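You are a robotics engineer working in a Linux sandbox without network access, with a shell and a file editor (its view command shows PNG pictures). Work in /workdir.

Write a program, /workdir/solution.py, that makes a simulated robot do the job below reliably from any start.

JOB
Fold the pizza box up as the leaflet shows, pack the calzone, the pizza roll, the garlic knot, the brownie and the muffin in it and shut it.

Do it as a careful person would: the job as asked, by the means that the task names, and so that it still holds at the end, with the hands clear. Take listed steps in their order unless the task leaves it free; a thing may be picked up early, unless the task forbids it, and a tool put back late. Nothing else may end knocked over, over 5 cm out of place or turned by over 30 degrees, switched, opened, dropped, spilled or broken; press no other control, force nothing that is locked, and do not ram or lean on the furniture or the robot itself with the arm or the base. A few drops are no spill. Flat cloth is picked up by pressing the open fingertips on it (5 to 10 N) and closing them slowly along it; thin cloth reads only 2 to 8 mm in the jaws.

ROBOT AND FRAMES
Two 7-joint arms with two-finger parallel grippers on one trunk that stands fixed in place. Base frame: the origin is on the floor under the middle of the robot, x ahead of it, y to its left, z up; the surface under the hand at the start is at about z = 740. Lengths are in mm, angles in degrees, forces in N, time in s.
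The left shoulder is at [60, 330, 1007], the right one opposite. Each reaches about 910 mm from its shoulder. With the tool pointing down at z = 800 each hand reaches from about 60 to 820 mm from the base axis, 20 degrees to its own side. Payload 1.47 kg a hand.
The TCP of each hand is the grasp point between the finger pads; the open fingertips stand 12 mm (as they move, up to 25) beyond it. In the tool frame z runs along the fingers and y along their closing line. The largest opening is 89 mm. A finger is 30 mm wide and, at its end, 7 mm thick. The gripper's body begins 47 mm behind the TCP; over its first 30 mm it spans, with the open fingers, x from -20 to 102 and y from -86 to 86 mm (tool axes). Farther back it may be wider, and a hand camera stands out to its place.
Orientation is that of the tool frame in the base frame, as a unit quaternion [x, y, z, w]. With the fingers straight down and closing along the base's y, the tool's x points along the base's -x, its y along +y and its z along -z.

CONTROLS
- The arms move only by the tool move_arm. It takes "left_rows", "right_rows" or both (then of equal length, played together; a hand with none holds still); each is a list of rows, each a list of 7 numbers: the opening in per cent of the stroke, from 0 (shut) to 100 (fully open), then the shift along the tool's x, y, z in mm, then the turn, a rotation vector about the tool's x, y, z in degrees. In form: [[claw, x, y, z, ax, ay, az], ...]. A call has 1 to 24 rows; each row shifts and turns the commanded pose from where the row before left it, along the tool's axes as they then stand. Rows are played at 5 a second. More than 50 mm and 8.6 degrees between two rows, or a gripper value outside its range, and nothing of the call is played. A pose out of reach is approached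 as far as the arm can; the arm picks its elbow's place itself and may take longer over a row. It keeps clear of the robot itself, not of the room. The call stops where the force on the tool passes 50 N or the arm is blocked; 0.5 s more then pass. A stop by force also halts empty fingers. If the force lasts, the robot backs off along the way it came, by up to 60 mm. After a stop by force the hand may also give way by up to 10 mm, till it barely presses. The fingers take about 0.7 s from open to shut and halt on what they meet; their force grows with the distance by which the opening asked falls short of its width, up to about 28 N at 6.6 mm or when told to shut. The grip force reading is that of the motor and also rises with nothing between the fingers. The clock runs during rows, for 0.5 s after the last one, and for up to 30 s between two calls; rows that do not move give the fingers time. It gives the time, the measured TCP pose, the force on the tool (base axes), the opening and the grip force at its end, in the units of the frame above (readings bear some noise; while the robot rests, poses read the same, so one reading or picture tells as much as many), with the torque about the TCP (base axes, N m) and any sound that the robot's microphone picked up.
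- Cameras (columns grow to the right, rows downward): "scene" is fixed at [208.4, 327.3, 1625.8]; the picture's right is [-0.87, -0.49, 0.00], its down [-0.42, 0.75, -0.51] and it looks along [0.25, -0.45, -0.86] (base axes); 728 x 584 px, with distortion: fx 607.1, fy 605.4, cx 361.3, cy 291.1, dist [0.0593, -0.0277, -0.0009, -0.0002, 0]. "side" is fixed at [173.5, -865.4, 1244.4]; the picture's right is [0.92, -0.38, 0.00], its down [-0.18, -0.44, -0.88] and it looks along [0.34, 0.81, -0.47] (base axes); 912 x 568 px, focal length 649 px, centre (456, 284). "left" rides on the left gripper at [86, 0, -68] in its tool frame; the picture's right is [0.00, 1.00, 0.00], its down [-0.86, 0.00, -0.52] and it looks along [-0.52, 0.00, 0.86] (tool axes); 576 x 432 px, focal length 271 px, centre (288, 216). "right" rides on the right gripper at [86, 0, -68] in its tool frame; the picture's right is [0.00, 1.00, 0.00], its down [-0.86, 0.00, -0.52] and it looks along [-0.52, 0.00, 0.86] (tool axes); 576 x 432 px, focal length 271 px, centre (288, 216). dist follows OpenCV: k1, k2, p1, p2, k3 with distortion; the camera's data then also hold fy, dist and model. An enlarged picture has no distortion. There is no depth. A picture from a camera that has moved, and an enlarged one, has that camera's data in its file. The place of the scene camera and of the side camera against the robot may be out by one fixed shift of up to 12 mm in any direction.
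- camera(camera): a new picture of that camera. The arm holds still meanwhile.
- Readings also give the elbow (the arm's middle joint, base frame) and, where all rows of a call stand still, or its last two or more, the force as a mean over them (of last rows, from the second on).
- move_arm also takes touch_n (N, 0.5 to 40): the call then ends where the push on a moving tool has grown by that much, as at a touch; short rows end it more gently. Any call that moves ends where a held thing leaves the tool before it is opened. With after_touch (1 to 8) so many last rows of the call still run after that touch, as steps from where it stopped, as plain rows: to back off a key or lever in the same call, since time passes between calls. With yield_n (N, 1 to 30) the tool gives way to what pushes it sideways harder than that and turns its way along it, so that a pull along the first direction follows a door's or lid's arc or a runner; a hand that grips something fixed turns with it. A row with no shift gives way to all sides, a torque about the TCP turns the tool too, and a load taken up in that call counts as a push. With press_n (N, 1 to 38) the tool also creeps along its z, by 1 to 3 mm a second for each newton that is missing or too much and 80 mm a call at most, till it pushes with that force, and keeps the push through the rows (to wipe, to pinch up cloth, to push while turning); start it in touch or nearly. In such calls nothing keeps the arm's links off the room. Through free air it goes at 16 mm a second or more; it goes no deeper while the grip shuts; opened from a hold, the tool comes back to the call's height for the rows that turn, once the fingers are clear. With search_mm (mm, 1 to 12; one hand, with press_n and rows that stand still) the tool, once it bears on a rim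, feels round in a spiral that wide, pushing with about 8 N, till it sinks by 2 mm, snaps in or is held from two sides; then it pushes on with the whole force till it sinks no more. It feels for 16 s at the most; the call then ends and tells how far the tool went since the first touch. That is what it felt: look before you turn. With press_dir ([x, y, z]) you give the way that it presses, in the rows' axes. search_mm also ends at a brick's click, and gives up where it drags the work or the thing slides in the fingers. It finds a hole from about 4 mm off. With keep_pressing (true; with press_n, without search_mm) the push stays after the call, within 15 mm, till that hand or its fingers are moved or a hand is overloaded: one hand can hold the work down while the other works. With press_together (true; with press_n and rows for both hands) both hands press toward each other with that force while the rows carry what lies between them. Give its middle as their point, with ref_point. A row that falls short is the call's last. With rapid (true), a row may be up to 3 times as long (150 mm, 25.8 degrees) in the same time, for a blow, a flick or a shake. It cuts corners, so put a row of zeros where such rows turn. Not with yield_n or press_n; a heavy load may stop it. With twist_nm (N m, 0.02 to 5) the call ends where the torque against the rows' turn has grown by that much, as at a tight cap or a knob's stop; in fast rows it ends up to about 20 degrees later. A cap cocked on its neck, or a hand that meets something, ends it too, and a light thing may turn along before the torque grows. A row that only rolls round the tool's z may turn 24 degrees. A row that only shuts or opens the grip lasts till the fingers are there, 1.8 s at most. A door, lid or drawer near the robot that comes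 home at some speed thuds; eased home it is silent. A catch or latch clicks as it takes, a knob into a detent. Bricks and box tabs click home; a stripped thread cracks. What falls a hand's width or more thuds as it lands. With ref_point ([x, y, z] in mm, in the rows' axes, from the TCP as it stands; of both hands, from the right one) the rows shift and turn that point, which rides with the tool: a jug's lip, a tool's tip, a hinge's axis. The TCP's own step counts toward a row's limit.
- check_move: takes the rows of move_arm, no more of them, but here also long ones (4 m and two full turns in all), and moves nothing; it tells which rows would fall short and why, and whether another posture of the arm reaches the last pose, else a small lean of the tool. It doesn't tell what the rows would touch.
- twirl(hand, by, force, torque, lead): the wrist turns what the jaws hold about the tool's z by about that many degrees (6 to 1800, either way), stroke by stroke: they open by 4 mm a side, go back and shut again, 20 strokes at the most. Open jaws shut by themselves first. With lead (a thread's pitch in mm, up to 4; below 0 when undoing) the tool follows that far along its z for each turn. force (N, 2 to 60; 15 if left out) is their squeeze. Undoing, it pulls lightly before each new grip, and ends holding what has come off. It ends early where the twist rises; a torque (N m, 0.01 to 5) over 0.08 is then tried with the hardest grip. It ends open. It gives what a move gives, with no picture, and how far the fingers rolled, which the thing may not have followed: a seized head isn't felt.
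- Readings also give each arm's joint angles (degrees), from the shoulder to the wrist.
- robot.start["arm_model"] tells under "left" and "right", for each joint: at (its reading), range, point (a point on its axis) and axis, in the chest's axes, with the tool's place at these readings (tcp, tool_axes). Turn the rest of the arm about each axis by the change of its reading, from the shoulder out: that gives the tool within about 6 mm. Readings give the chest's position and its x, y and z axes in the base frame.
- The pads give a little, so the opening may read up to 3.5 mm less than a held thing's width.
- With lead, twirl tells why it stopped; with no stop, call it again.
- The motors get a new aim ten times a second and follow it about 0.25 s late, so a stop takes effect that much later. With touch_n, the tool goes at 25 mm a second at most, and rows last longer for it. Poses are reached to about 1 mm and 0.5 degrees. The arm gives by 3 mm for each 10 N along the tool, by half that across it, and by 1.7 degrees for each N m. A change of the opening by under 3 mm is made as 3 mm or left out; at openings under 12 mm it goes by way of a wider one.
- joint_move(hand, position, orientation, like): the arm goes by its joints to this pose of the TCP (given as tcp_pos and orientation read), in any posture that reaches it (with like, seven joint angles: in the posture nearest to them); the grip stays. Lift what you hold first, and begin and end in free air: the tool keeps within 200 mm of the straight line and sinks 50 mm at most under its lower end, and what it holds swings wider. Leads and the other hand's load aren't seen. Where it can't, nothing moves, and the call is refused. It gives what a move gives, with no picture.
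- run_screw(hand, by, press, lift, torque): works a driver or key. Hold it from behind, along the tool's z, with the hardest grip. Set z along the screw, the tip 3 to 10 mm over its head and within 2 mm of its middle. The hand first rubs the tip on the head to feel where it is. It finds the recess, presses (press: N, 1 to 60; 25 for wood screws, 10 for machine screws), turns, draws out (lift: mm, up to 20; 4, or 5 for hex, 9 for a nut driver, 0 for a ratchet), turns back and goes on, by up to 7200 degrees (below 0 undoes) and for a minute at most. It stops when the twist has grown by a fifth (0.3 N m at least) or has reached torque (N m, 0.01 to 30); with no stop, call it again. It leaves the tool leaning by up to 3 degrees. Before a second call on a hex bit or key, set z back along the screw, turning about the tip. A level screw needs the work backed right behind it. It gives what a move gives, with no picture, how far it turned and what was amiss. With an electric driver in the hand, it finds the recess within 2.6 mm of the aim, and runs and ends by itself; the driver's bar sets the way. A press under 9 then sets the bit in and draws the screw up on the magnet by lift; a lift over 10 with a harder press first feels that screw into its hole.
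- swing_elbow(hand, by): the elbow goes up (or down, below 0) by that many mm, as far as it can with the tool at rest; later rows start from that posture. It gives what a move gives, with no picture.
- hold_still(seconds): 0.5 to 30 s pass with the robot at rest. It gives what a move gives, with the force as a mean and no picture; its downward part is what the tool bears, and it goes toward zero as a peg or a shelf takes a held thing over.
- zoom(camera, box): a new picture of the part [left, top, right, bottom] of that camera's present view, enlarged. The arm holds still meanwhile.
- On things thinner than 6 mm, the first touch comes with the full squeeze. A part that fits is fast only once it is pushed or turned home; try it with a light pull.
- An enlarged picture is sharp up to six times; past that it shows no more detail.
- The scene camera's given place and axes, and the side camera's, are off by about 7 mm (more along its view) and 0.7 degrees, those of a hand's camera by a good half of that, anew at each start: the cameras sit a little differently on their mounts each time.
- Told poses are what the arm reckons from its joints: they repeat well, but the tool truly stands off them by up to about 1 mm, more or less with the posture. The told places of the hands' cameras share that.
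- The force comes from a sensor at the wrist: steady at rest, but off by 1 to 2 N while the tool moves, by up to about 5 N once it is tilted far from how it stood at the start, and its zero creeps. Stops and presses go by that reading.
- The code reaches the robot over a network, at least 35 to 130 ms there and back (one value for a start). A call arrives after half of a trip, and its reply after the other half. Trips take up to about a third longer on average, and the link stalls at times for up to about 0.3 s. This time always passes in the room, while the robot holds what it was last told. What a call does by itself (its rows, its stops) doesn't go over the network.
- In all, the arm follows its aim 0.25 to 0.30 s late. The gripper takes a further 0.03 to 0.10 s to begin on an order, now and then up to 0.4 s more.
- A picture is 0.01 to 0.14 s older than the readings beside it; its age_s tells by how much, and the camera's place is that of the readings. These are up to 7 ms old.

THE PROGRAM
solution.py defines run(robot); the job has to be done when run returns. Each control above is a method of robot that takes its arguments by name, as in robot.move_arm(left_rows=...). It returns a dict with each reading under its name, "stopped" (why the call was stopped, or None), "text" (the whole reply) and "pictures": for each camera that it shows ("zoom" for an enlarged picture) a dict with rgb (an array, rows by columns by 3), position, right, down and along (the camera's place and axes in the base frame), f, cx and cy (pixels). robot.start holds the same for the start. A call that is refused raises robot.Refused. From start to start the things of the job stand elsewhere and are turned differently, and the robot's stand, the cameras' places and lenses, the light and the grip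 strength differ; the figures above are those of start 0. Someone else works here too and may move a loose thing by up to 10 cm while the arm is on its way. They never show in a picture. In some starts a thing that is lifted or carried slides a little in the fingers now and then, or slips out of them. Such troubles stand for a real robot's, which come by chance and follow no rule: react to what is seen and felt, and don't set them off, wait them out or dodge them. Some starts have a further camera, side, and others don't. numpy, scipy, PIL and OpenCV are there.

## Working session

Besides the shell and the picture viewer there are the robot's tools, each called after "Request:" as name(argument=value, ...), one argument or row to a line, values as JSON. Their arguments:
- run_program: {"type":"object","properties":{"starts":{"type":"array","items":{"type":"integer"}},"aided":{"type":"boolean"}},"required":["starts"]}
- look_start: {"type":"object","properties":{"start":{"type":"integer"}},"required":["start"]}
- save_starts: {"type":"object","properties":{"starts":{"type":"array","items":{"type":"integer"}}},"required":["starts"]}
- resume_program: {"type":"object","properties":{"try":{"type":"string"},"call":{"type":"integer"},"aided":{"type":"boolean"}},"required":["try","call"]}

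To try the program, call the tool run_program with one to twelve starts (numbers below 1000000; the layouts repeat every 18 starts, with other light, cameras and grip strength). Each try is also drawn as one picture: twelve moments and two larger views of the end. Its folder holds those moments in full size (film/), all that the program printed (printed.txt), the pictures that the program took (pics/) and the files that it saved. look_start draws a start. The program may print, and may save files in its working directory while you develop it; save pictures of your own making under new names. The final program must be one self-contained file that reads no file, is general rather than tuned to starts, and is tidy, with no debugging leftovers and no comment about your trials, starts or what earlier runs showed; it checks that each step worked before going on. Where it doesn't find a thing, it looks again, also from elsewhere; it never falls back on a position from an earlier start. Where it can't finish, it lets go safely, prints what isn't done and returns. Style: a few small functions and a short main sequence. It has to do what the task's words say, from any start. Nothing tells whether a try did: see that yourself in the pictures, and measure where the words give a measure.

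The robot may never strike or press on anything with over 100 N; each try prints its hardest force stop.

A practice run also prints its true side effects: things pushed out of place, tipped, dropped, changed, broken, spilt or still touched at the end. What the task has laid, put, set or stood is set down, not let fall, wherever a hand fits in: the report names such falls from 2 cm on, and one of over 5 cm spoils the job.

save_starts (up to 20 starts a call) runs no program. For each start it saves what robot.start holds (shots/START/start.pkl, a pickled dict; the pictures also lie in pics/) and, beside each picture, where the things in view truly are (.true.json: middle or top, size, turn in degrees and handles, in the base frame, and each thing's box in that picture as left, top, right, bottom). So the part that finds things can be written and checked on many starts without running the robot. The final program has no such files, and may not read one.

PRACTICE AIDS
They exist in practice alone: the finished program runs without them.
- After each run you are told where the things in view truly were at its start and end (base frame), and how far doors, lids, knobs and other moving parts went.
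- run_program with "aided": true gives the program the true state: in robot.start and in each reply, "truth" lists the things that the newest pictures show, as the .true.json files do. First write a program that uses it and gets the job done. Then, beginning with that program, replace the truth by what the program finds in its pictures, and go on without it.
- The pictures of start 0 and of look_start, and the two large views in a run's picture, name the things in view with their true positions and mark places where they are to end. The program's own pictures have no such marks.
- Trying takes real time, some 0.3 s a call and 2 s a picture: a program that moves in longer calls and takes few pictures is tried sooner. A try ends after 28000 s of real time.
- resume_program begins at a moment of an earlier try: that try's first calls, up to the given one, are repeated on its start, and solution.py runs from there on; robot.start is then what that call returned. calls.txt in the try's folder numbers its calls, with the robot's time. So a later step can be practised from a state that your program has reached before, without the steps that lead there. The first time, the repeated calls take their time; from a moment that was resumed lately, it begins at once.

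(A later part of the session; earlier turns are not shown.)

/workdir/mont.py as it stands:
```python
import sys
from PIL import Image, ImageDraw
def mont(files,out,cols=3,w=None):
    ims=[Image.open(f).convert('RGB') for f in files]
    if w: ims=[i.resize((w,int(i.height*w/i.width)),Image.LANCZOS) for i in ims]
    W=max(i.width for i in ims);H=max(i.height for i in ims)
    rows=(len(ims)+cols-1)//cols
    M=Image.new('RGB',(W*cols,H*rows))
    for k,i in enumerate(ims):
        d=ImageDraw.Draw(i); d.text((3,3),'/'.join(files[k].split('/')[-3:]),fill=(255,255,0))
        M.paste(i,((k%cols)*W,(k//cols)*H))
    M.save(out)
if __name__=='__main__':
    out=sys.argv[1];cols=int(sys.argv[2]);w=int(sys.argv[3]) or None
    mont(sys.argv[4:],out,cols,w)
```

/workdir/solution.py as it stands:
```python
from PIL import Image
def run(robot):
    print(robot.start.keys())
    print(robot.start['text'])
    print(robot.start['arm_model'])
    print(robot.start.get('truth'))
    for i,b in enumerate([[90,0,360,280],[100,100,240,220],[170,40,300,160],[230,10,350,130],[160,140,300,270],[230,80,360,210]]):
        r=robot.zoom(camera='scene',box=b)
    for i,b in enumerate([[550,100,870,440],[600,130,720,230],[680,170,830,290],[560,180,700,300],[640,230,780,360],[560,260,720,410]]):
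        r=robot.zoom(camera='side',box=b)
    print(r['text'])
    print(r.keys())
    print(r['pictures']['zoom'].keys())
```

View /workdir/v/a.png

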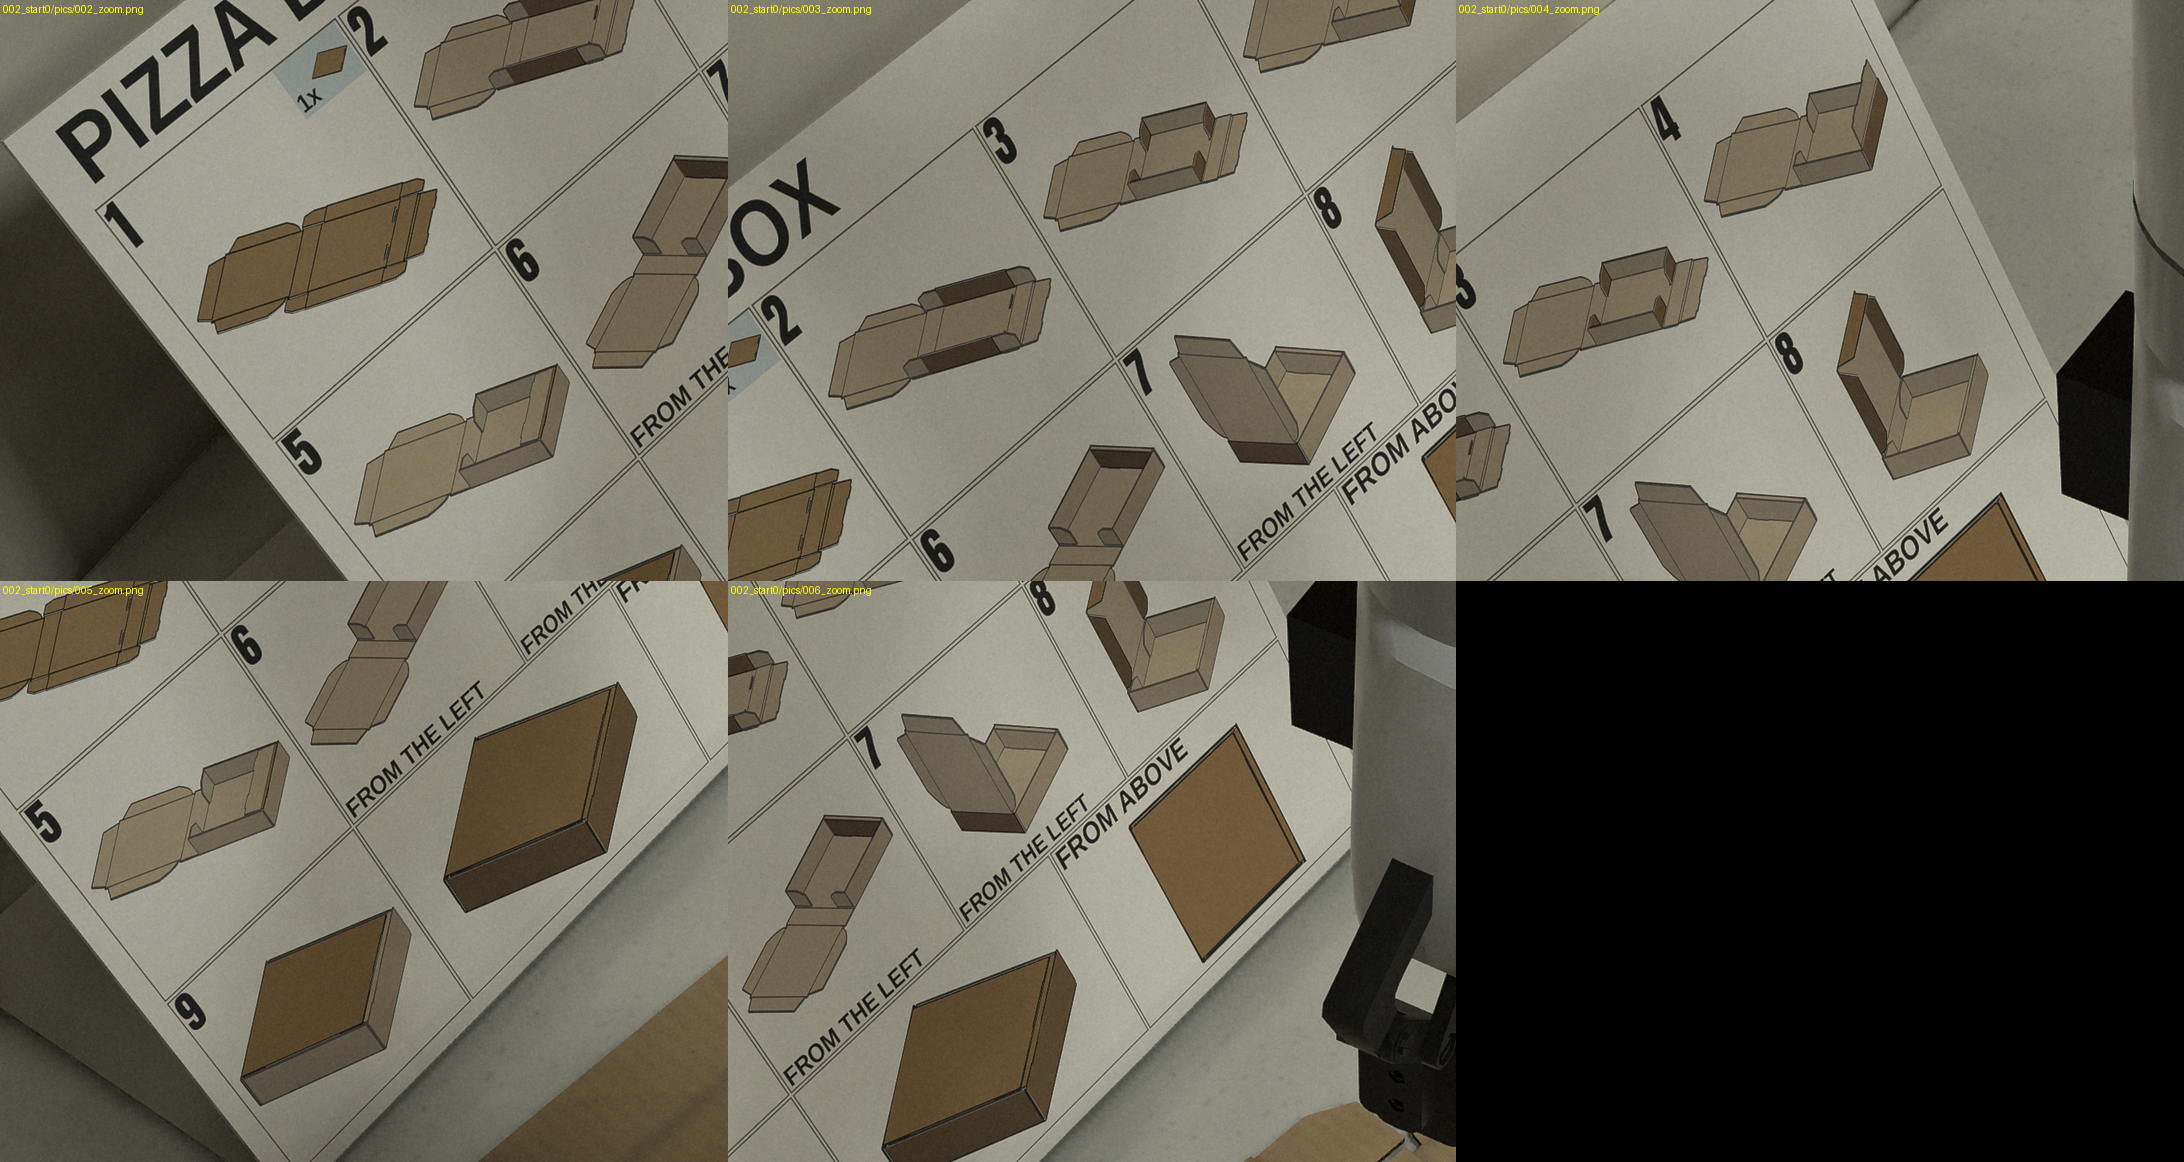

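View /workdir/v/b.png

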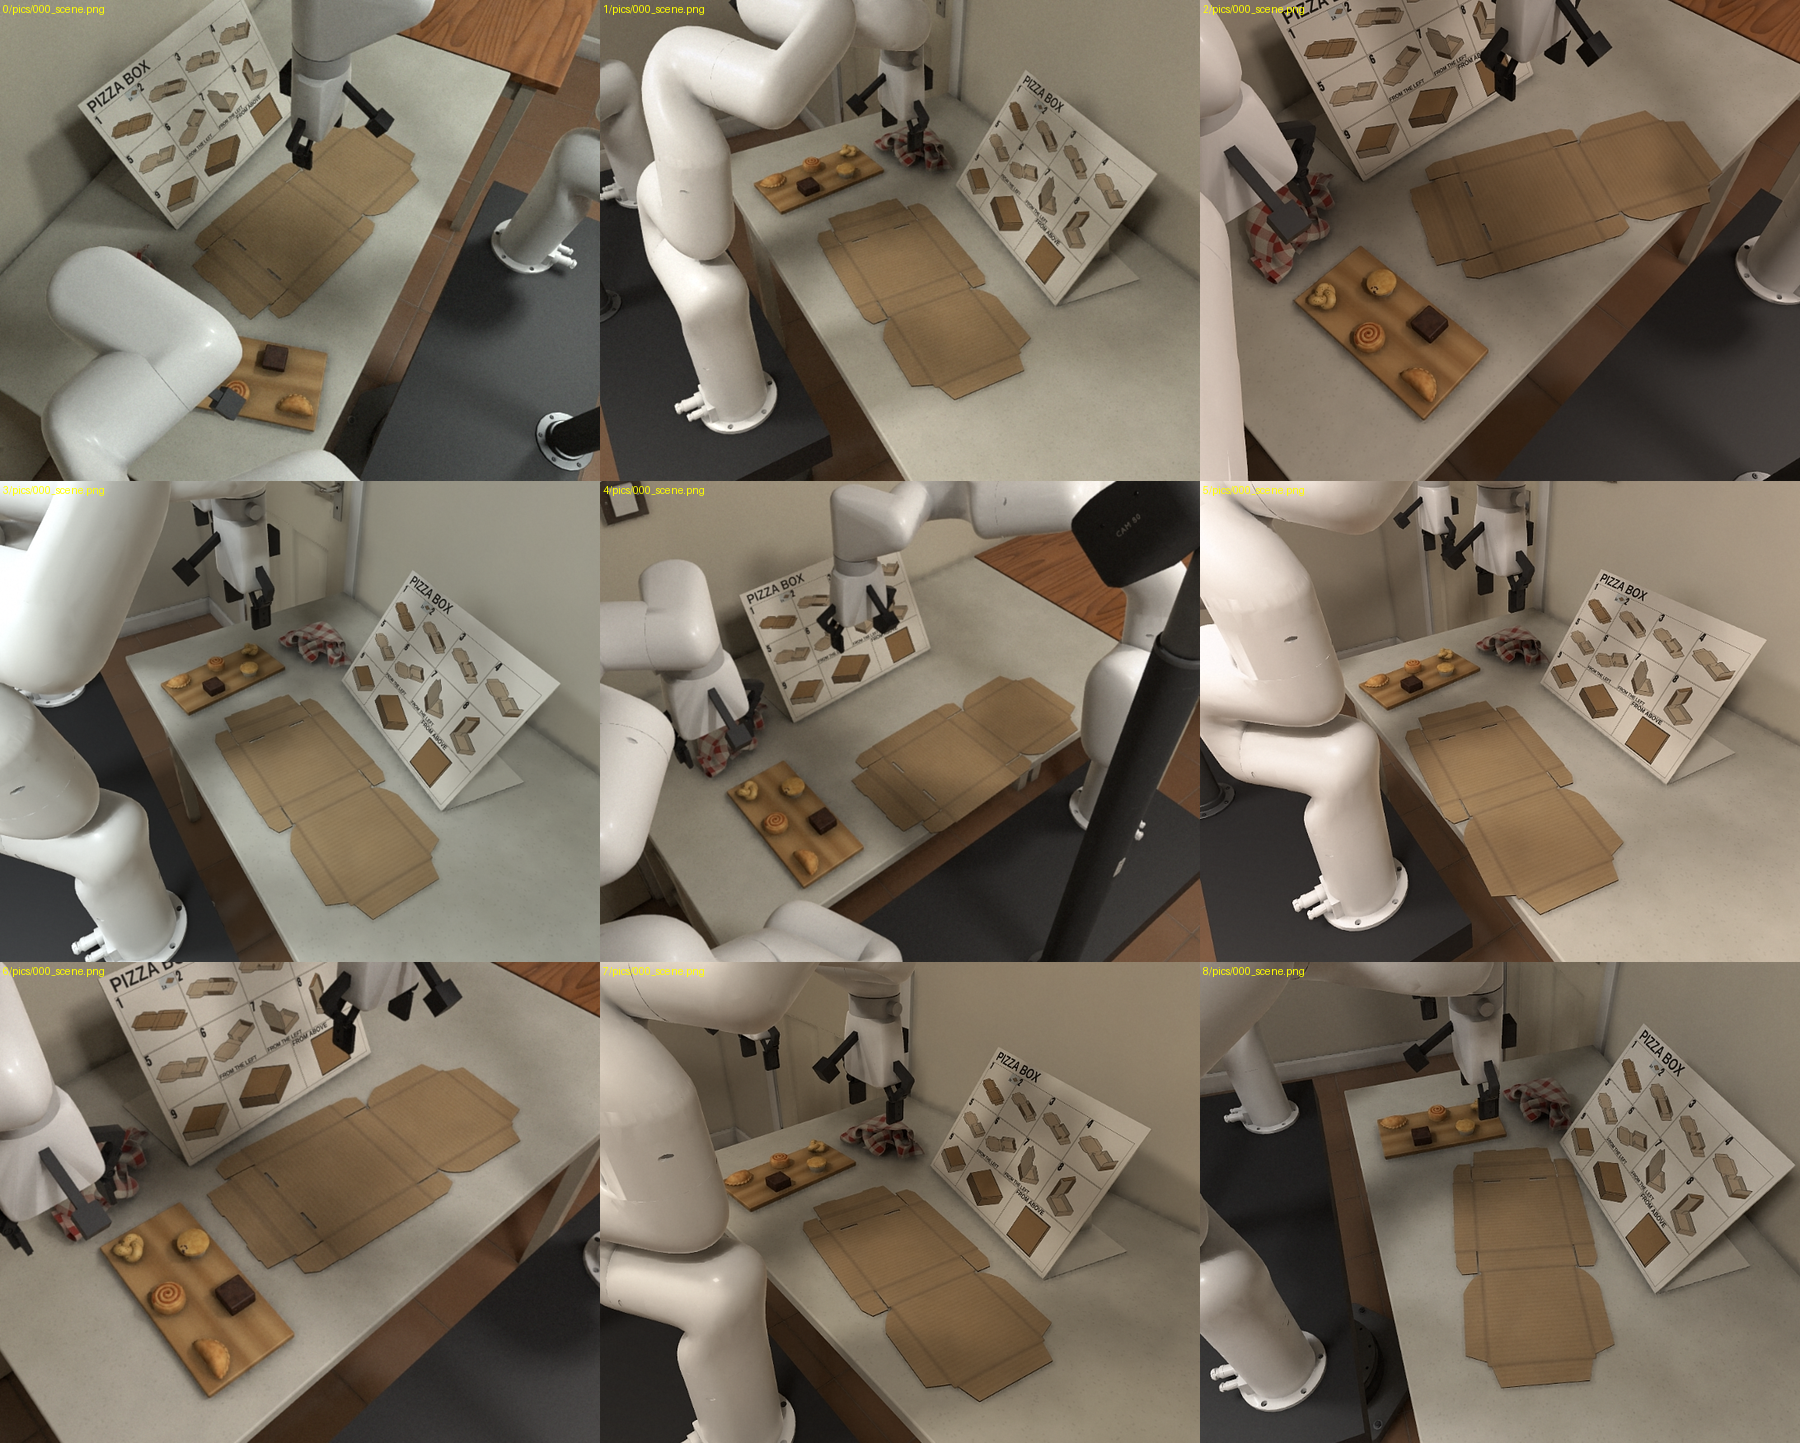

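View /workdir/v/c.png

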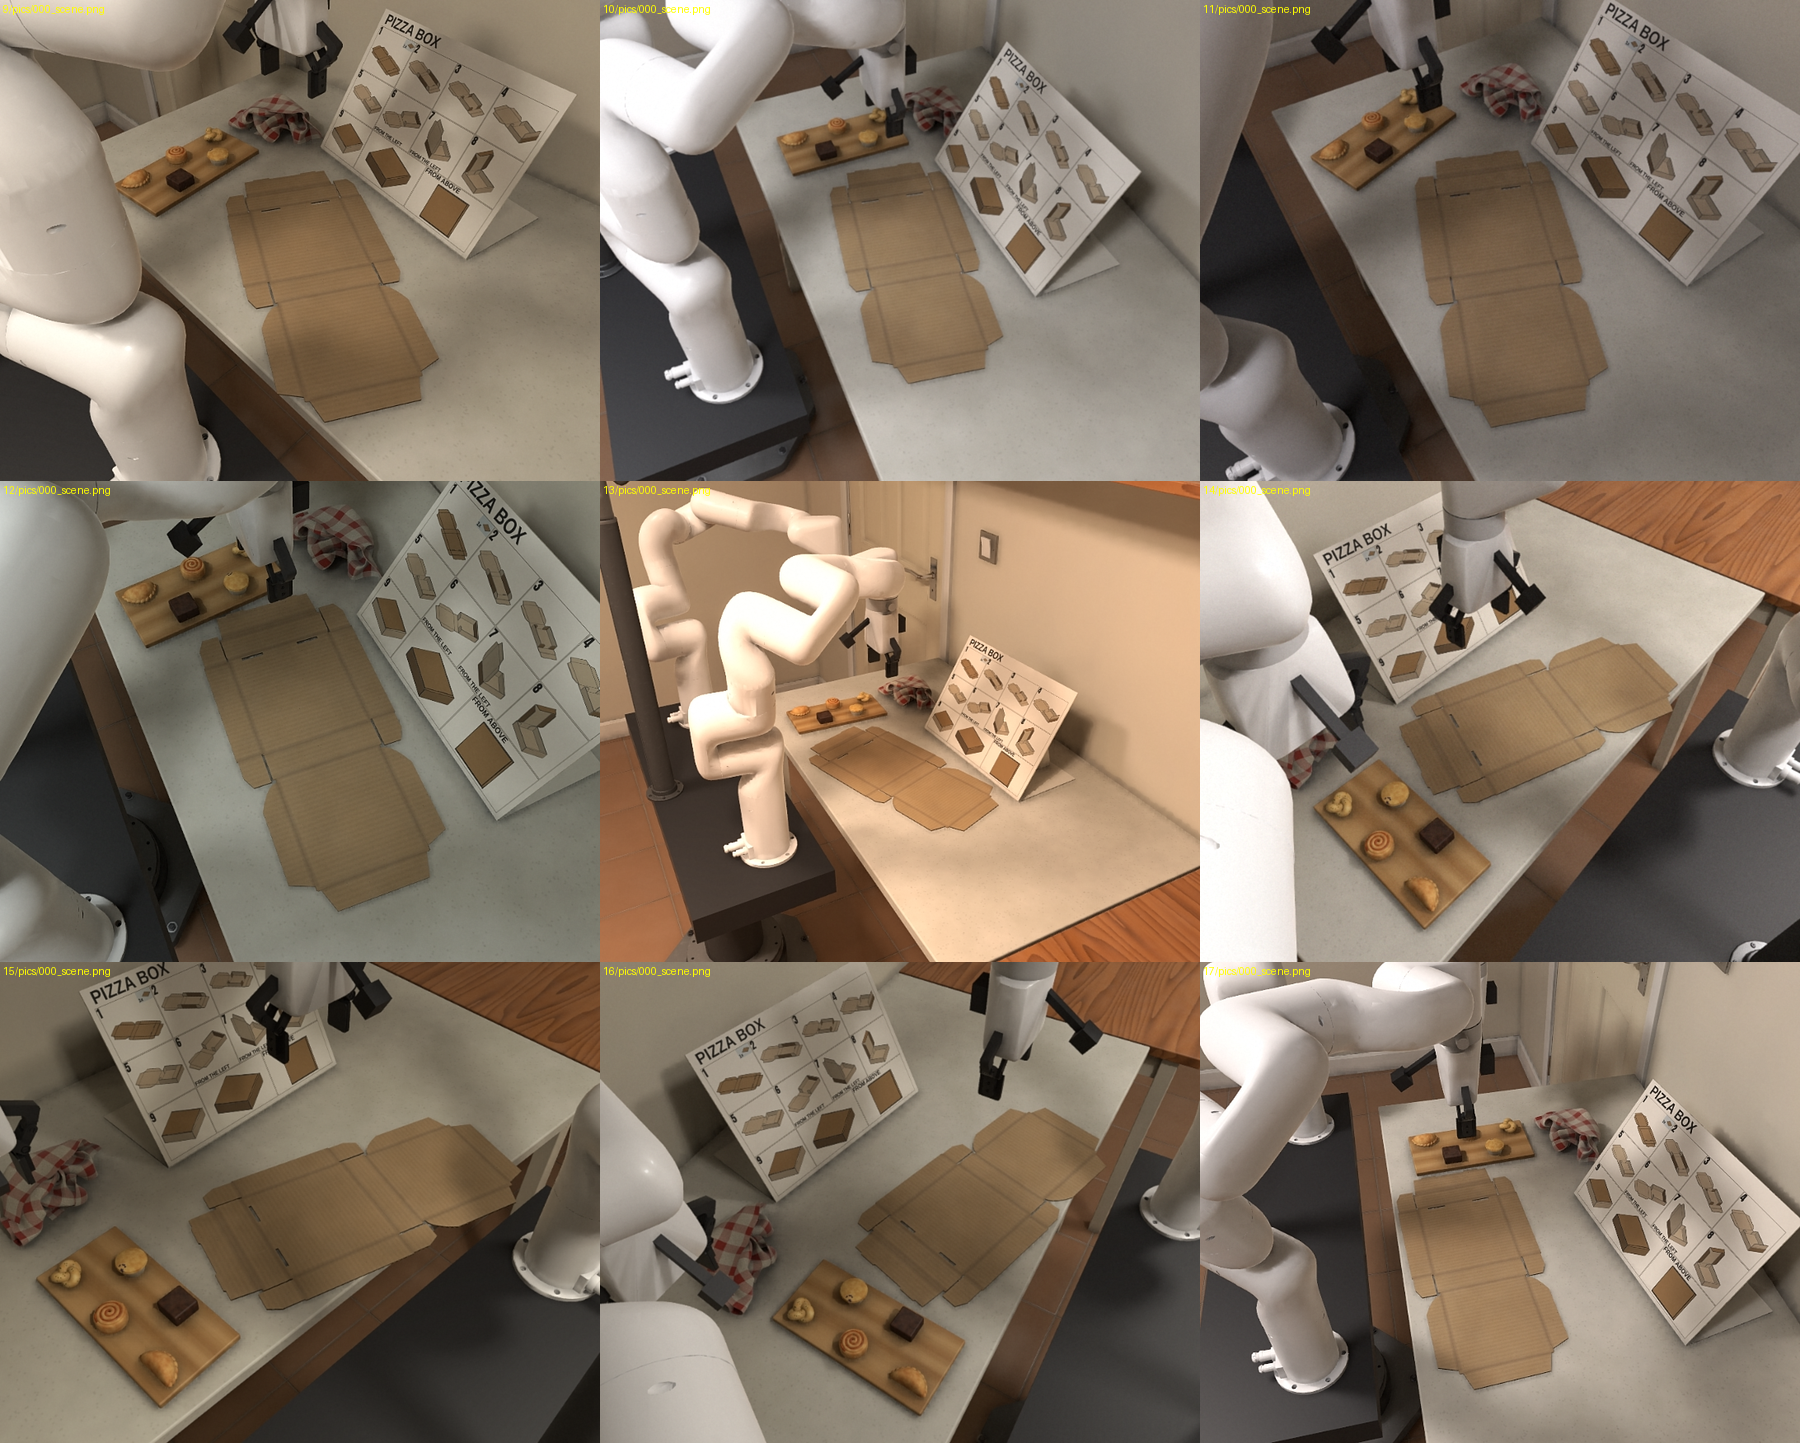

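```bash
cd /workdir; python3 - <<'EOF'
import pickle,json,glob,numpy as np,collections
acc=collections.defaultdict(list)
for s in range(18):
    T={}
    for f in glob.glob(f'shots/{s}/pics/*.true.json'):
        j=json.load(open(f))
        for t in (j if isinstance(j,list) else j['things']):
            T[t['name']]=t
    b=T['pizza box'];a=np.radians(b['yaw']);R=np.array([[np.cos(a),-np.sin(a),0],[np.sin(a),np.cos(a),0],[0,0,1]]);c=np.array(b['centre'])
    for n,t in T.items():
        if 'pivot' in t:
            acc[n].append(np.r_[R.T@(t['centre']-c),R.T@(t['pivot']-c),R.T@t['axis'],R.T@(np.array(t.get('handles',[c])[0])-c),t['shut_open']])
        elif n not in ('calzone','pizza roll','garlic knot','brownie','muffin','bread board','pizza box','pizza box inside'): print(s,{k:v for k,v in t.items()})
np.set_printoptions(precision=1,suppress=True,linewidth=200)
for n,v in acc.items(): print(n,len(v),np.mean(v,0))
print(open('shots/0/pics/000_side.true.json').read()[:600])
for s in range(18):
    d=pickle.load(open(f'shots/{s}/start.pkl','rb'))
    print(s,{k:(np.round(p['position']),p['rgb'].shape,p['f']) for k,p in d['pictures'].items() if k in('scene','side')}, d['pictures']['left']['f'],d['pictures']['left']['rgb'].shape)
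EOF
```

```text
3 {'name': 'dishtowel', 'centre': [677.0, 156.0, 768.0], 'corners': [[608.0, 232.0, 758.0], [717.0, 38.0, 754.0], [717.0, 38.0, 754.0], [719.0, 206.0, 771.0]], 'top_z': 816.0, 'own_corners': [[634.0, 176.0, 741.0], [664.0, 237.0, 766.0], [632.0, 220.0, 768.0], [717.0, 38.0, 754.0]], 'lies_open': 0.16, 'box': [112, 205, 231, 286]}
4 {'name': 'pizza box leaflet', 'centre': [750.0, -191.0, 873.0], 'size': [420.0, 193.0, 265.0], 'yaw': -88.0, 'tilt': 0, 'foot_top_z': [740.0, 1005.0], 'box': [0, 270, 160, 432]}
4 {'name': 'dishtowel', 'centre': [677.0, 156.0, 768.0], 'corners': [[608.0, 232.0, 758.0], [717.0, 38.0, 754.0], [717.0, 38.0, 754.0], [719.0, 206.0, 771.0]], 'top_z': 816.0, 'own_corners': [[634.0, 176.0, 741.0], [664.0, 237.0, 766.0], [632.0, 220.0, 768.0], [717.0, 38.0, 754.0]], 'lies_open': 0.16, 'box': [182, 257, 269, 323]}
5 {'name': 'dishtowel', 'centre': [677.0, 156.0, 768.0], 'corners': [[608.0, 232.0, 758.0], [717.0, 38.0, 754.0], [717.0, 38.0, 754.0], [719.0, 205.0, 771.0]], 'top_z': 816.0, 'own_corners': [[634.0, 176.0, 741.0], [664.0, 237.0, 766.0], [632.0, 220.0, 768.0], [717.0, 38.0, 754.0]], 'lies_open': 0.16, 'box': [85, 179, 228, 275]}
6 {'name': 'dishtowel', 'centre': [677.0, 156.0, 768.0], 'corners': [[608.0, 232.0, 758.0], [717.0, 38.0, 754.0], [717.0, 38.0, 754.0], [719.0, 206.0, 771.0]], 'top_z': 816.0, 'own_corners': [[634.0, 176.0, 741.0], [664.0, 237.0, 766.0], [632.0, 220.0, 768.0], [717.0, 38.0, 754.0]], 'lies_open': 0.16, 'box': [176, 248, 276, 338]}
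9 {'name': 'dishtowel', 'centre': [677.0, 156.0, 768.0], 'corners': [[608.0, 232.0, 758.0], [717.0, 38.0, 754.0], [717.0, 38.0, 754.0], [719.0, 206.0, 771.0]], 'top_z': 816.0, 'own_corners': [[634.0, 176.0, 741.0], [664.0, 237.0, 766.0], [632.0, 220.0, 768.0], [717.0, 38.0, 754.0]], 'lies_open': 0.16, 'box': [84, 185, 238, 290]}
13 {'name': 'dishtowel', 'centre': [677.0, 156.0, 768.0], 'corners': [[608.0, 232.0, 758.0], [717.0, 38.0, 754.0], [717.0, 38.0, 754.0], [719.0, 206.0, 771.0]], 'top_z': 816.0, 'own_corners': [[634.0, 176.0, 741.0], [664.0, 237.0, 766.0], [632.0, 220.0, 768.0], [717.0, 38.0, 754.0]], 'lies_open': 0.16, 'box': [150, 217, 266, 303]}
15 {'name': 'dishtowel', 'centre': [677.0, 156.0, 768.0], 'corners': [[608.0, 232.0, 758.0], [717.0, 38.0, 754.0], [717.0, 38.0, 754.0], [719.0, 206.0, 771.0]], 'top_z': 816.0, 'own_corners': [[634.0, 176.0, 741.0], [664.0, 237.0, 766.0], [632.0, 220.0, 768.0], [717.0, 38.0, 754.0]], 'lies_open': 0.16, 'box': [167, 241, 272, 326]}
16 {'name': 'dishtowel', 'centre': [677.0, 156.0, 768.0], 'corners': [[608.0, 232.0, 758.0], [717.0, 38.0, 754.0], [717.0, 38.0, 754.0], [719.0, 206.0, 771.0]], 'top_z': 816.0, 'own_corners': [[634.0, 176.0, 741.0], [664.0, 237.0, 766.0], [632.0, 220.0, 768.0], [717.0, 38.0, 754.0]], 'lies_open': 0.16, 'box': [97, 184, 225, 271]}
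17 {'name': 'dishtowel', 'centre': [677.0, 156.0, 768.0], 'corners': [[608.0, 232.0, 758.0], [717.0, 38.0, 754.0], [717.0, 38.0, 754.0], [719.0, 206.0, 771.0]], 'top_z': 816.0, 'own_corners': [[634.0, 176.0, 741.0], [664.0, 237.0, 766.0], [632.0, 220.0, 768.0], [717.0, 38.0, 754.0]], 'lies_open': 0.16, 'box': [171, 247, 261, 336]}
pizza box right side 17 [110.4  -0.2   0.   88.8  -0.1   0.   -0.   -1.    0.    0.    0.    0.   90.    0. ]
pizza box back wall 15 [ -0.  115.6   0.    0.   93.8   0.    1.   -0.    0.    0.    0.    0.   90.    0. ]
pizza box right back ear 7 [110.4 115.1   0.  111.3  90.7   0.    1.   -0.    0.  106.1 132.8   0.   90.    0. ]
pizza box front wall 18 [  -0.  -115.9    0.    -0.   -94.2    0.    -1.     0.     0.     0.     0.     0.    90.     0. ]
pizza box right front ear 13 [ 110.3 -118.1    0.   111.1  -91.     0.    -1.     0.     0.   105.9 -138.9    0.    90.     0. ]
pizza box left side 18 [-110.7   -0.1    0.   -89.    -0.2    0.     0.     1.     0.     0.     0.     0.    90.     0. ]
pizza box wall top 17 [  -0.1 -140.8    0.    -0.1 -137.2    0.    -1.     0.     0.     0.     0.     0.    90.     0. ]
pizza box left back ear 6 [-110.4  114.6    0.  -111.1   90.3    0.     1.     0.     0.  -101.9  133.2    0.    90.     0. ]
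pizza box left front ear 11 [-110.5 -118.3    0.  -111.2  -91.     0.    -1.    -0.     0.  -101.5 -138.9    0.    90.     0. ]
pizza box inner wall 15 [   0.2 -165.3    0.     0.3 -144.1    0.    -1.    -0.     0.     0.3 -178.4    0.    90.     0. ]
{"time_s": 0.0, "things": [{"name": "pizza box", "centre": [493.0, -127.0, 741.0], "size": [178.0, 188.0, 3.0], "yaw": 166.0, "tilt": 0, "foot_top_z": [740.0, 743.0], "box": [395, 296, 538, 377]}, {"name": "calzone", "centre": [305.0, 168.0, 764.0], "size": [29.0, 57.0, 24.0], "yaw": -72.0, "tilt": 0, "foot_top_z": [752.0, 775.0], "box": [274, 250, 308, 269]}, {"name": "pizza box inside", "top": [493.0, -129.0, 743.0], "size": [151.0, 151.0], "yaw": 166.0}, {"name": "pizza roll", "centre": [401.0, 203.0, 763.0], "size": [44.0, 44.0, 22.0], "yaw": -72.0, "tilt": 0, "foot_top_z": [752.0, 773.0],
0 {'scene': (array([ 208.,  327., 1626.]), (584, 728, 3), 607.1), 'side': (array([ 174., -865., 1244.]), (568, 912, 3), 649.3)} 270.8 (432, 576, 3)
1 {'scene': (array([  -14., -1012.,  1625.]), (584, 728, 3), 776.5), 'side': (array([  49.,  655., 1194.]), (568, 912, 3), 773.5)} 270.8 (432, 576, 3)
2 {'scene': (array([  46.,  329., 1547.]), (584, 728, 3), 719.8), 'side': (array([ -16., -818., 1227.]), (568, 912, 3), 616.8)} 270.8 (432, 576, 3)
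3 {'scene': (array([  99., -705., 1466.]), (584, 728, 3), 562.7), 'side': (array([ 280.,  740., 1204.]), (568, 912, 3), 780.3)} 270.8 (432, 576, 3)
4 {'scene': (array([-292.,  474., 1745.]), (584, 728, 3), 776.5), 'side': (array([ 280., -977., 1068.]), (568, 912, 3), 699.3)} 270.8 (432, 576, 3)
5 {'scene': (array([ -13., -788., 1353.]), (584, 728, 3), 566.4), 'side': (array([ 225.,  763., 1101.]), (568, 912, 3), 780.3)} 270.8 (432, 576, 3)
6 {'scene': (array([   6.,  350., 1503.]), (584, 728, 3), 776.5), 'side': (array([   94., -1230.,  1244.]), (568, 912, 3), 780.3)} 270.8 (432, 576, 3)
7 {'scene': (array([ -42., -743., 1372.]), (584, 728, 3), 638.3), 'side': (array([ 207., 1096., 1169.]), (568, 912, 3), 780.3)} 270.8 (432, 576, 3)
8 {'scene': (array([ 274., -738., 1480.]), (584, 728, 3), 603.0), 'side': (array([ -230., -1072.,  1195.]), (568, 912, 3), 780.3)} 270.8 (432, 576, 3)
9 {'scene': (array([ -16., -651., 1398.]), (584, 728, 3), 637.9), 'side': (array([ 806., -816., 1252.]), (568, 912, 3), 659.8)} 270.8 (432, 576, 3)
10 {'scene': (array([ 120., -958., 1725.]), (584, 728, 3), 776.5), 'side': (array([ 111.,  591., 1164.]), (568, 912, 3), 780.3)} 270.8 (432, 576, 3)
11 {'scene': (array([ 170., -658., 1509.]), (584, 728, 3), 657.4), 'side': (array([  86.,  655., 1079.]), (568, 912, 3), 780.3)} 270.8 (432, 576, 3)
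12 {'scene': (array([ 269., -582., 1595.]), (584, 728, 3), 744.5), 'side': (array([ 128., -882., 1074.]), (568, 912, 3), 756.9)} 270.8 (432, 576, 3)
13 {'scene': (array([ -186., -1428.,  1690.]), (584, 728, 3), 776.5), 'side': (array([  180., -1310.,  1133.]), (568, 912, 3), 780.3)} 270.8 (432, 576, 3)
14 {'scene': (array([  42.,  363., 1501.]), (584, 728, 3), 629.9), 'side': (array([  18., -823., 1079.]), (568, 912, 3), 689.4)} 270.8 (432, 576, 3)
15 {'scene': (array([-106.,  323., 1484.]), (584, 728, 3), 763.5), 'side': (array([  126., -1270.,  1182.]), (568, 912, 3), 780.3)} 270.8 (432, 576, 3)
16 {'scene': (array([ 171.,  465., 1557.]), (584, 728, 3), 679.6), 'side': (array([ 160., -860., 1209.]), (568, 912, 3), 626.8)} 270.8 (432, 576, 3)
17 {'scene': (array([ 250., -971., 1723.]), (584, 728, 3), 764.8), 'side': (array([  88., -864., 1078.]), (568, 912, 3), 715.6)} 270.8 (432, 576, 3)
```

```bash
cd /workdir
cat > lib0.py <<'EOF'
import numpy as np, cv2
from scipy.spatial.transform import Rotation as Rot
np.set_printoptions(precision=1,suppress=True,linewidth=200)
def rot(axis,deg):
    a=np.array(axis,float); return Rot.from_rotvec(a/np.linalg.norm(a)*np.radians(deg)).as_matrix()
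X,Y,Z=np.eye(3)
DOWN=np.diag([-1.,1,-1])
def frame(z,y):
    z=np.array(z,float);z/=np.linalg.norm(z);y=np.array(y,float);y=y-z*(y@z);y/=np.linalg.norm(y)
    return np.c_[np.cross(y,z),y,z]
class Rig:
    def __init__(s,robot):
        s.robot=robot; s.last=robot.start; s.cmd={}; s.claw={}; s.n=0
        for h in ('left','right'):
            s.cmd[h]=s.pose(h); s.claw[h]=min(100,robot.start[h+'_gripper_width']/0.887)
    def pose(s,h):
        return np.array(s.last[h+'_tcp_pos'],float),Rot.from_quat(s.last[h+'_orientation']).as_matrix()
    def force(s,h): return np.array(s.last[h+'_ft_force'],float)
    def sync(s,h): s.cmd[h]=s.pose(h)
    def rows(s,h,way,step,turn):
        p,R=s.cmd[h]; c=s.claw[h]; segs=[]
        for w in way:
            q=p if w[0] is None else np.array(w[0],float); Q=R if len(w)<2 or w[1] is None else w[1]
            c2=c if len(w)<3 or w[2] is None else w[2]
            segs.append((p,R,c,q,Q,c2)); p,R,c=q,Q,c2
        return segs
    def move(s,step=30,turn=8,left=None,right=None,**kw):
        ways={h:w for h,w in (('left',left),('right',right)) if w is not None}
        segs={h:s.rows(h,w,step,turn) for h,w in ways.items()}
        out={h:[] for h in ways}; ends={h:[] for h in ways}
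        for i in range(len(next(iter(segs.values())))):
            n=1
            for h in ways:
                p,R,c,q,Q,c2=segs[h][i]
                n=max(n,int(np.ceil(np.linalg.norm(q-p)/step-1e-6)),int(np.ceil(np.degrees(Rot.from_matrix(R.T@Q).magnitude())/turn-1e-6)))
            for h in ways:
                p,R,c,q,Q,c2=segs[h][i]; rv=Rot.from_matrix(R.T@Q).as_rotvec()
                for k in range(n):
                    Rk=R@Rot.from_rotvec(rv*k/n).as_matrix()
                    out[h].append([float(c2),*map(float,Rk.T@(q-p)/n),*map(float,np.degrees(rv)/n)])
                    ends[h].append((p+(q-p)*(k+1)/n,R@Rot.from_rotvec(rv*(k+1)/n).as_matrix(),c2))
        N=len(next(iter(out.values())))
        for a in range(0,N,24):
            r=s.robot.move_arm(**{h+'_rows':out[h][a:a+24] for h in ways},**kw); s.last={**s.last,**r}; s.n+=1
            for h in ways:
                e=ends[h][min(a+24,N)-1]; s.cmd[h]=e[:2]; s.claw[h]=e[2]
            if r['stopped'] or 'press_n' in kw or 'yield_n' in kw:
                for h in ways: s.sync(h)
                if r['stopped']: print('STOP',r['stopped']); break
        return r
    def go(s,h,p=None,R=None,claw=None,**kw):
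        return s.move(**{h:[(p,R,claw)]},**kw)
    def show(s,tag='',hands=('left','right')):
        o=tag+' t=%.1f'%s.last['clock']
        for h in hands:
            o+=f" | {h[0]} p={s.pose(h)[0]} e={s.pose(h)[0]-s.cmd[h][0]} F={s.force(h)} w={s.last[h+'_gripper_width']} g={s.last[h+'_gripper_force']}"
        print(o)
def truth(r,name):
    for t in r.get('truth',[]):
        if t['name']==name: return t
EOF
cat > e1.py <<'EOF'
def run(robot):
    g=Rig(robot)
    b=truth(robot.start,'pizza box'); B=rot(Z,b['yaw']-180); c=np.array(b['centre'])
    g.go('left',[350,330,1000])
    Rl=B@rot(Y,31)@DOWN
    for v in (80,-60,-220):
        cam=c+B@[0,v,230]
        r=g.go('right',cam-Rl@[86,0,-68],Rl); g.show()
        r=robot.camera(camera='right')
        print([t for t in r['truth'] if 'lid' in t['name']])
        for bx in ([0,0,288,216],[288,0,576,216],[0,160,288,376],[288,160,576,376]):
            robot.zoom(camera='right',box=bx)
    print(r['text'])
    r=g.go('right',[400,-150,950],DOWN); print(r['text']); print(list(r['pictures']))
    for claw in (100,50,0):
        g.go('right',claw=claw); g.show()
        g.go('left',[400,130,1000],rot(X,-59)@rot(Z,-90)@DOWN); g.show()
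        r=robot.camera(camera='left')
        robot.zoom(camera='left',box=[180,100,400,265])
        g.go('right',R=rot(Z,-90)@DOWN)
        r=robot.camera(camera='left')
        robot.zoom(camera='left',box=[180,100,400,265])
        g.go('right',R=DOWN)
EOF
cat lib0.py e1.py > solution.py
```

```text
(no output)
```

Request:
run_program(
  starts=[0],
  aided=true,
)

```text
start 0: the program ran to its end; ended at 41 s after 44 calls; force stops 0; side effects: none; picture: runs/003_start0/film.png
truly, at the start (base frame, mm): pizza box middle [493.0, -127.0, 741.0], turned 166.0 degrees; calzone middle [305.0, 168.0, 764.0], turned -72.0 degrees; pizza box inside top [493.0, -129.0, 743.0], turned 166.0 degrees; pizza roll middle [401.0, 203.0, 763.0], turned -72.0 degrees; garlic knot middle [498.0, 234.0, 763.0], turned -72.0 degrees; brownie middle [375.0, 119.0, 763.0], turned -72.0 degrees; muffin middle [472.0, 150.0, 766.0], turned -72.0 degrees; bread board middle [413.0, 169.0, 746.0], turned -72.0 degrees; pizza box right side middle [386.0, -100.0, 741.0], turned to 0.0 degrees (shut 90.0, open 0.0); pizza box back wall middle [465.0, -239.0, 741.0], turned to -0.0 degrees (shut 90.0, open 0.0); pizza box right back ear middle [358.0, -212.0, 741.0], turned to 0.0 degrees (shut 90.0, open 0.0); pizza box front wall middle [521.0, -15.0, 741.0], turned to -0.0 degrees (shut 90.0, open 0.0); pizza box right front ear middle [415.0, 14.0, 741.0], turned to -0.0 degrees (shut 90.0, open 0.0); pizza box left side middle [601.0, -154.0, 741.0], turned to 0.0 degrees (shut 90.0, open 0.0); pizza box wall top middle [527.0, 10.0, 741.0], turned to 0.0 degrees (shut 90.0, open 0.0); pizza box left back ear middle [572.0, -265.0, 741.0], turned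 to 0.0 degrees (shut 90.0, open 0.0)
truly, at the end (base frame, mm): pizza box middle [493.0, -127.0, 741.0], turned 166.0 degrees; calzone middle [305.0, 168.0, 764.0], turned -72.0 degrees; pizza box inside top [493.0, -129.0, 743.0], turned 166.0 degrees; pizza roll middle [401.0, 203.0, 763.0], turned -72.0 degrees; garlic knot middle [498.0, 234.0, 763.0], turned -72.0 degrees; brownie middle [375.0, 119.0, 763.0], turned -72.0 degrees; muffin middle [472.0, 150.0, 766.0], turned -72.0 degrees; pizza box right side middle [386.0, -100.0, 741.0], turned to 0.0 degrees (shut 90.0, open 0.0); pizza box right back ear middle [358.0, -212.0, 741.0], turned to 0.0 degrees (shut 90.0, open 0.0); pizza box back wall middle [465.0, -239.0, 741.0], turned to -0.0 degrees (shut 90.0, open 0.0); bread board middle [413.0, 169.0, 746.0], turned -72.0 degrees; pizza box right front ear middle [415.0, 14.0, 741.0], turned to -0.0 degrees (shut 90.0, open 0.0); pizza box front wall middle [521.0, -15.0, 741.0], turned to -0.0 degrees (shut 90.0, open 0.0); pizza box right lid wing middle [340.0, -325.0, 741.0], turned to 0.0 degrees (shut 90.0, open 0.0); pizza box lid middle [438.0, -346.0, 741.0], turned to 0.0 degrees (shut 90.0, open 0.0); pizza box left side middle [601.0, -154.0, 741.0], turned to 0.0 degrees (shut 90.0, open 0.0)
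truly, parts that move: pizza box right side turns from 90 (shut) to 0 (open) degrees: 0 at the start, 0 to 0 on the way, 0 at the end; pizza box back wall turns from 90 (shut) to 0 (open) degrees: -0 at the start, -0 to -0 on the way, -0 at the end; pizza box right back ear turns from 90 (shut) to 0 (open) degrees: 0 at the start, 0 to 0 on the way, 0 at the end; pizza box front wall turns from 90 (shut) to 0 (open) degrees: -0 at the start, -0 to -0 on the way, -0 at the end; pizza box right front ear turns from 90 (shut) to 0 (open) degrees: -0 at the start, -0 to -0 on the way, -0 at the end; pizza box left side turns from 90 (shut) to 0 (open) degrees: 0 at the start, 0 to 0 on the way, 0 at the end; pizza box wall top turns from 90 (shut) to 0 (open) degrees: 0 at the start, 0 to 0 on the way, 0 at the end; pizza box left back ear turns from 90 (shut) to 0 (open) degrees: 0 at the start, 0 to 0 on the way, 0 at the end
hut_open': [90.0, 0.0]}, {'name': 'pizza box left lid wing', 'centre': [536.0, -374.0, 741.0], 'handles': [[544.0, -385.0, 741.0]], 'moves': 'turns', 'axis': [-0.24, -0.97, 0.0], 'pivot': [520.0, -367.0, 741.0], 'now': 0.0, 'shut_open': [90.0, 0.0]}, {'name': 'pizza box lid flap', 'centre': [413.0, -449.0, 741.0], 'handles': [[410.0, -459.0, 741.0]], 'moves': 'turns', 'axis': [-0.97, 0.24, 0.0], 'pivot': [417.0, -433.0, 741.0], 'now': 0.0, 'shut_open': [90.0, 0.0]}, {'name': 'pizza box right lid wing', 'centre': [340.0, -325.0, 741.0], 'handles': [[327.0, -331.0, 741.0]], 'moves': 'turns', 'axis': [0.24, 0.97, 0.0], 'pivot': [356.0, -326.0, 741.0], 'now': 0.0, 'shut_open': [90.0, 0.0]}]
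taken
clock: 12.2
left_tcp_pos: [350.3, 329.7, 999.9]
left_orientation: [0.0, 1.0, 0.0, 0.0]
left_ft_force: [0.2, 0.1, 0.0]
left_ft_torque: [-0.01, 0.01, 0.0]
left_gripper_width: 88.7
left_gripper_force: 0.1
left_joint angles: [25.8, -40.1, -20.3, 143.8, -13.4, 75.0, -166.4]
left_elbow: [-67.9, 411.8, 1263.1]
right_tcp_pos: [399.2, -150.5, 949.9]
right_orientation: [0.001, 1.0, 0.0, 0.003]
right_ft_force: [0.1, 0.1, 0.2]
right_ft_torque: [0.01, 0.01, 0.01]
right_gripper_width: 88.7
right_gripper_force: 0.1
right_joint angles: [19.8, -15.6, 7.7, 136.0, 2.2, 59.3, -153.8]
right_elbow: [30.1, -333.2, 1303.0]
right joints allow a turn about the tool's z of: [360.0, -20.0]
chest position: [0.1, -0.0, 1007.0]
chest axes: [[1.0, 0.0, -0.0001], [0.0, 1.0, 0.0], [0.0001, 0.0, 1.0]]
[]
 t=13.1 | l p=[350.2 329.8 999.9] e=[ 0.2 -0.2 -0.1] F=[-0.1 -0.1  0. ] w=88.7 g=0.1 | r p=[ 399.4 -150.3  950.1] e=[-0.6 -0.3  0.1] F=[-0.1 -0.1  0.2] w=88.7 g=0.0
 t=16.1 | l p=[ 386.1  185.5 1000.7] e=[-13.9  55.5   0.7] F=[-0.1  0.2  0. ] w=88.7 g=0.1 | r p=[ 399.4 -150.9  950.1] e=[-0.6 -0.9  0.1] F=[ 0.1 -0.1  0.1] w=88.7 g=0.0
 t=24.2 | l p=[ 385.7  186.1 1000.9] e=[-14.3  56.1   0.9] F=[-0.1  0.1  0. ] w=88.7 g=0.1 | r p=[ 399.6 -150.8  950.2] e=[-0.4 -0.8  0.2] F=[-0.1 -0.3  0.2] w=44.9 g=0.0
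 t=25.1 | l p=[ 385.7  186.1 1000.9] e=[-14.3  56.1   0.9] F=[-0.1  0.2  0. ] w=88.7 g=0.1 | r p=[ 399.6 -150.8  950.2] e=[-0.4 -0.8  0.2] F=[-0.1 -0.2  0.3] w=44.9 g=0.0
 t=33.2 | l p=[ 385.7  186.1 1000.9] e=[-14.3  56.1   0.9] F=[-0.1  0.   0. ] w=88.7 g=0.1 | r p=[ 399.6 -150.5  950.3] e=[-0.4 -0.5  0.3] F=[ 0.  -0.2  0.1] w=0.0 g=22.4
 t=34.1 | l p=[ 385.7  186.1 1000.9] e=[-14.3  56.1   0.9] F=[0.  0.2 0. ] w=88.7 g=0.0 | r p=[ 399.6 -150.5  950.3] e=[-0.4 -0.5  0.3] F=[-0.2 -0.3  0.2] w=0.0 g=22.5
```

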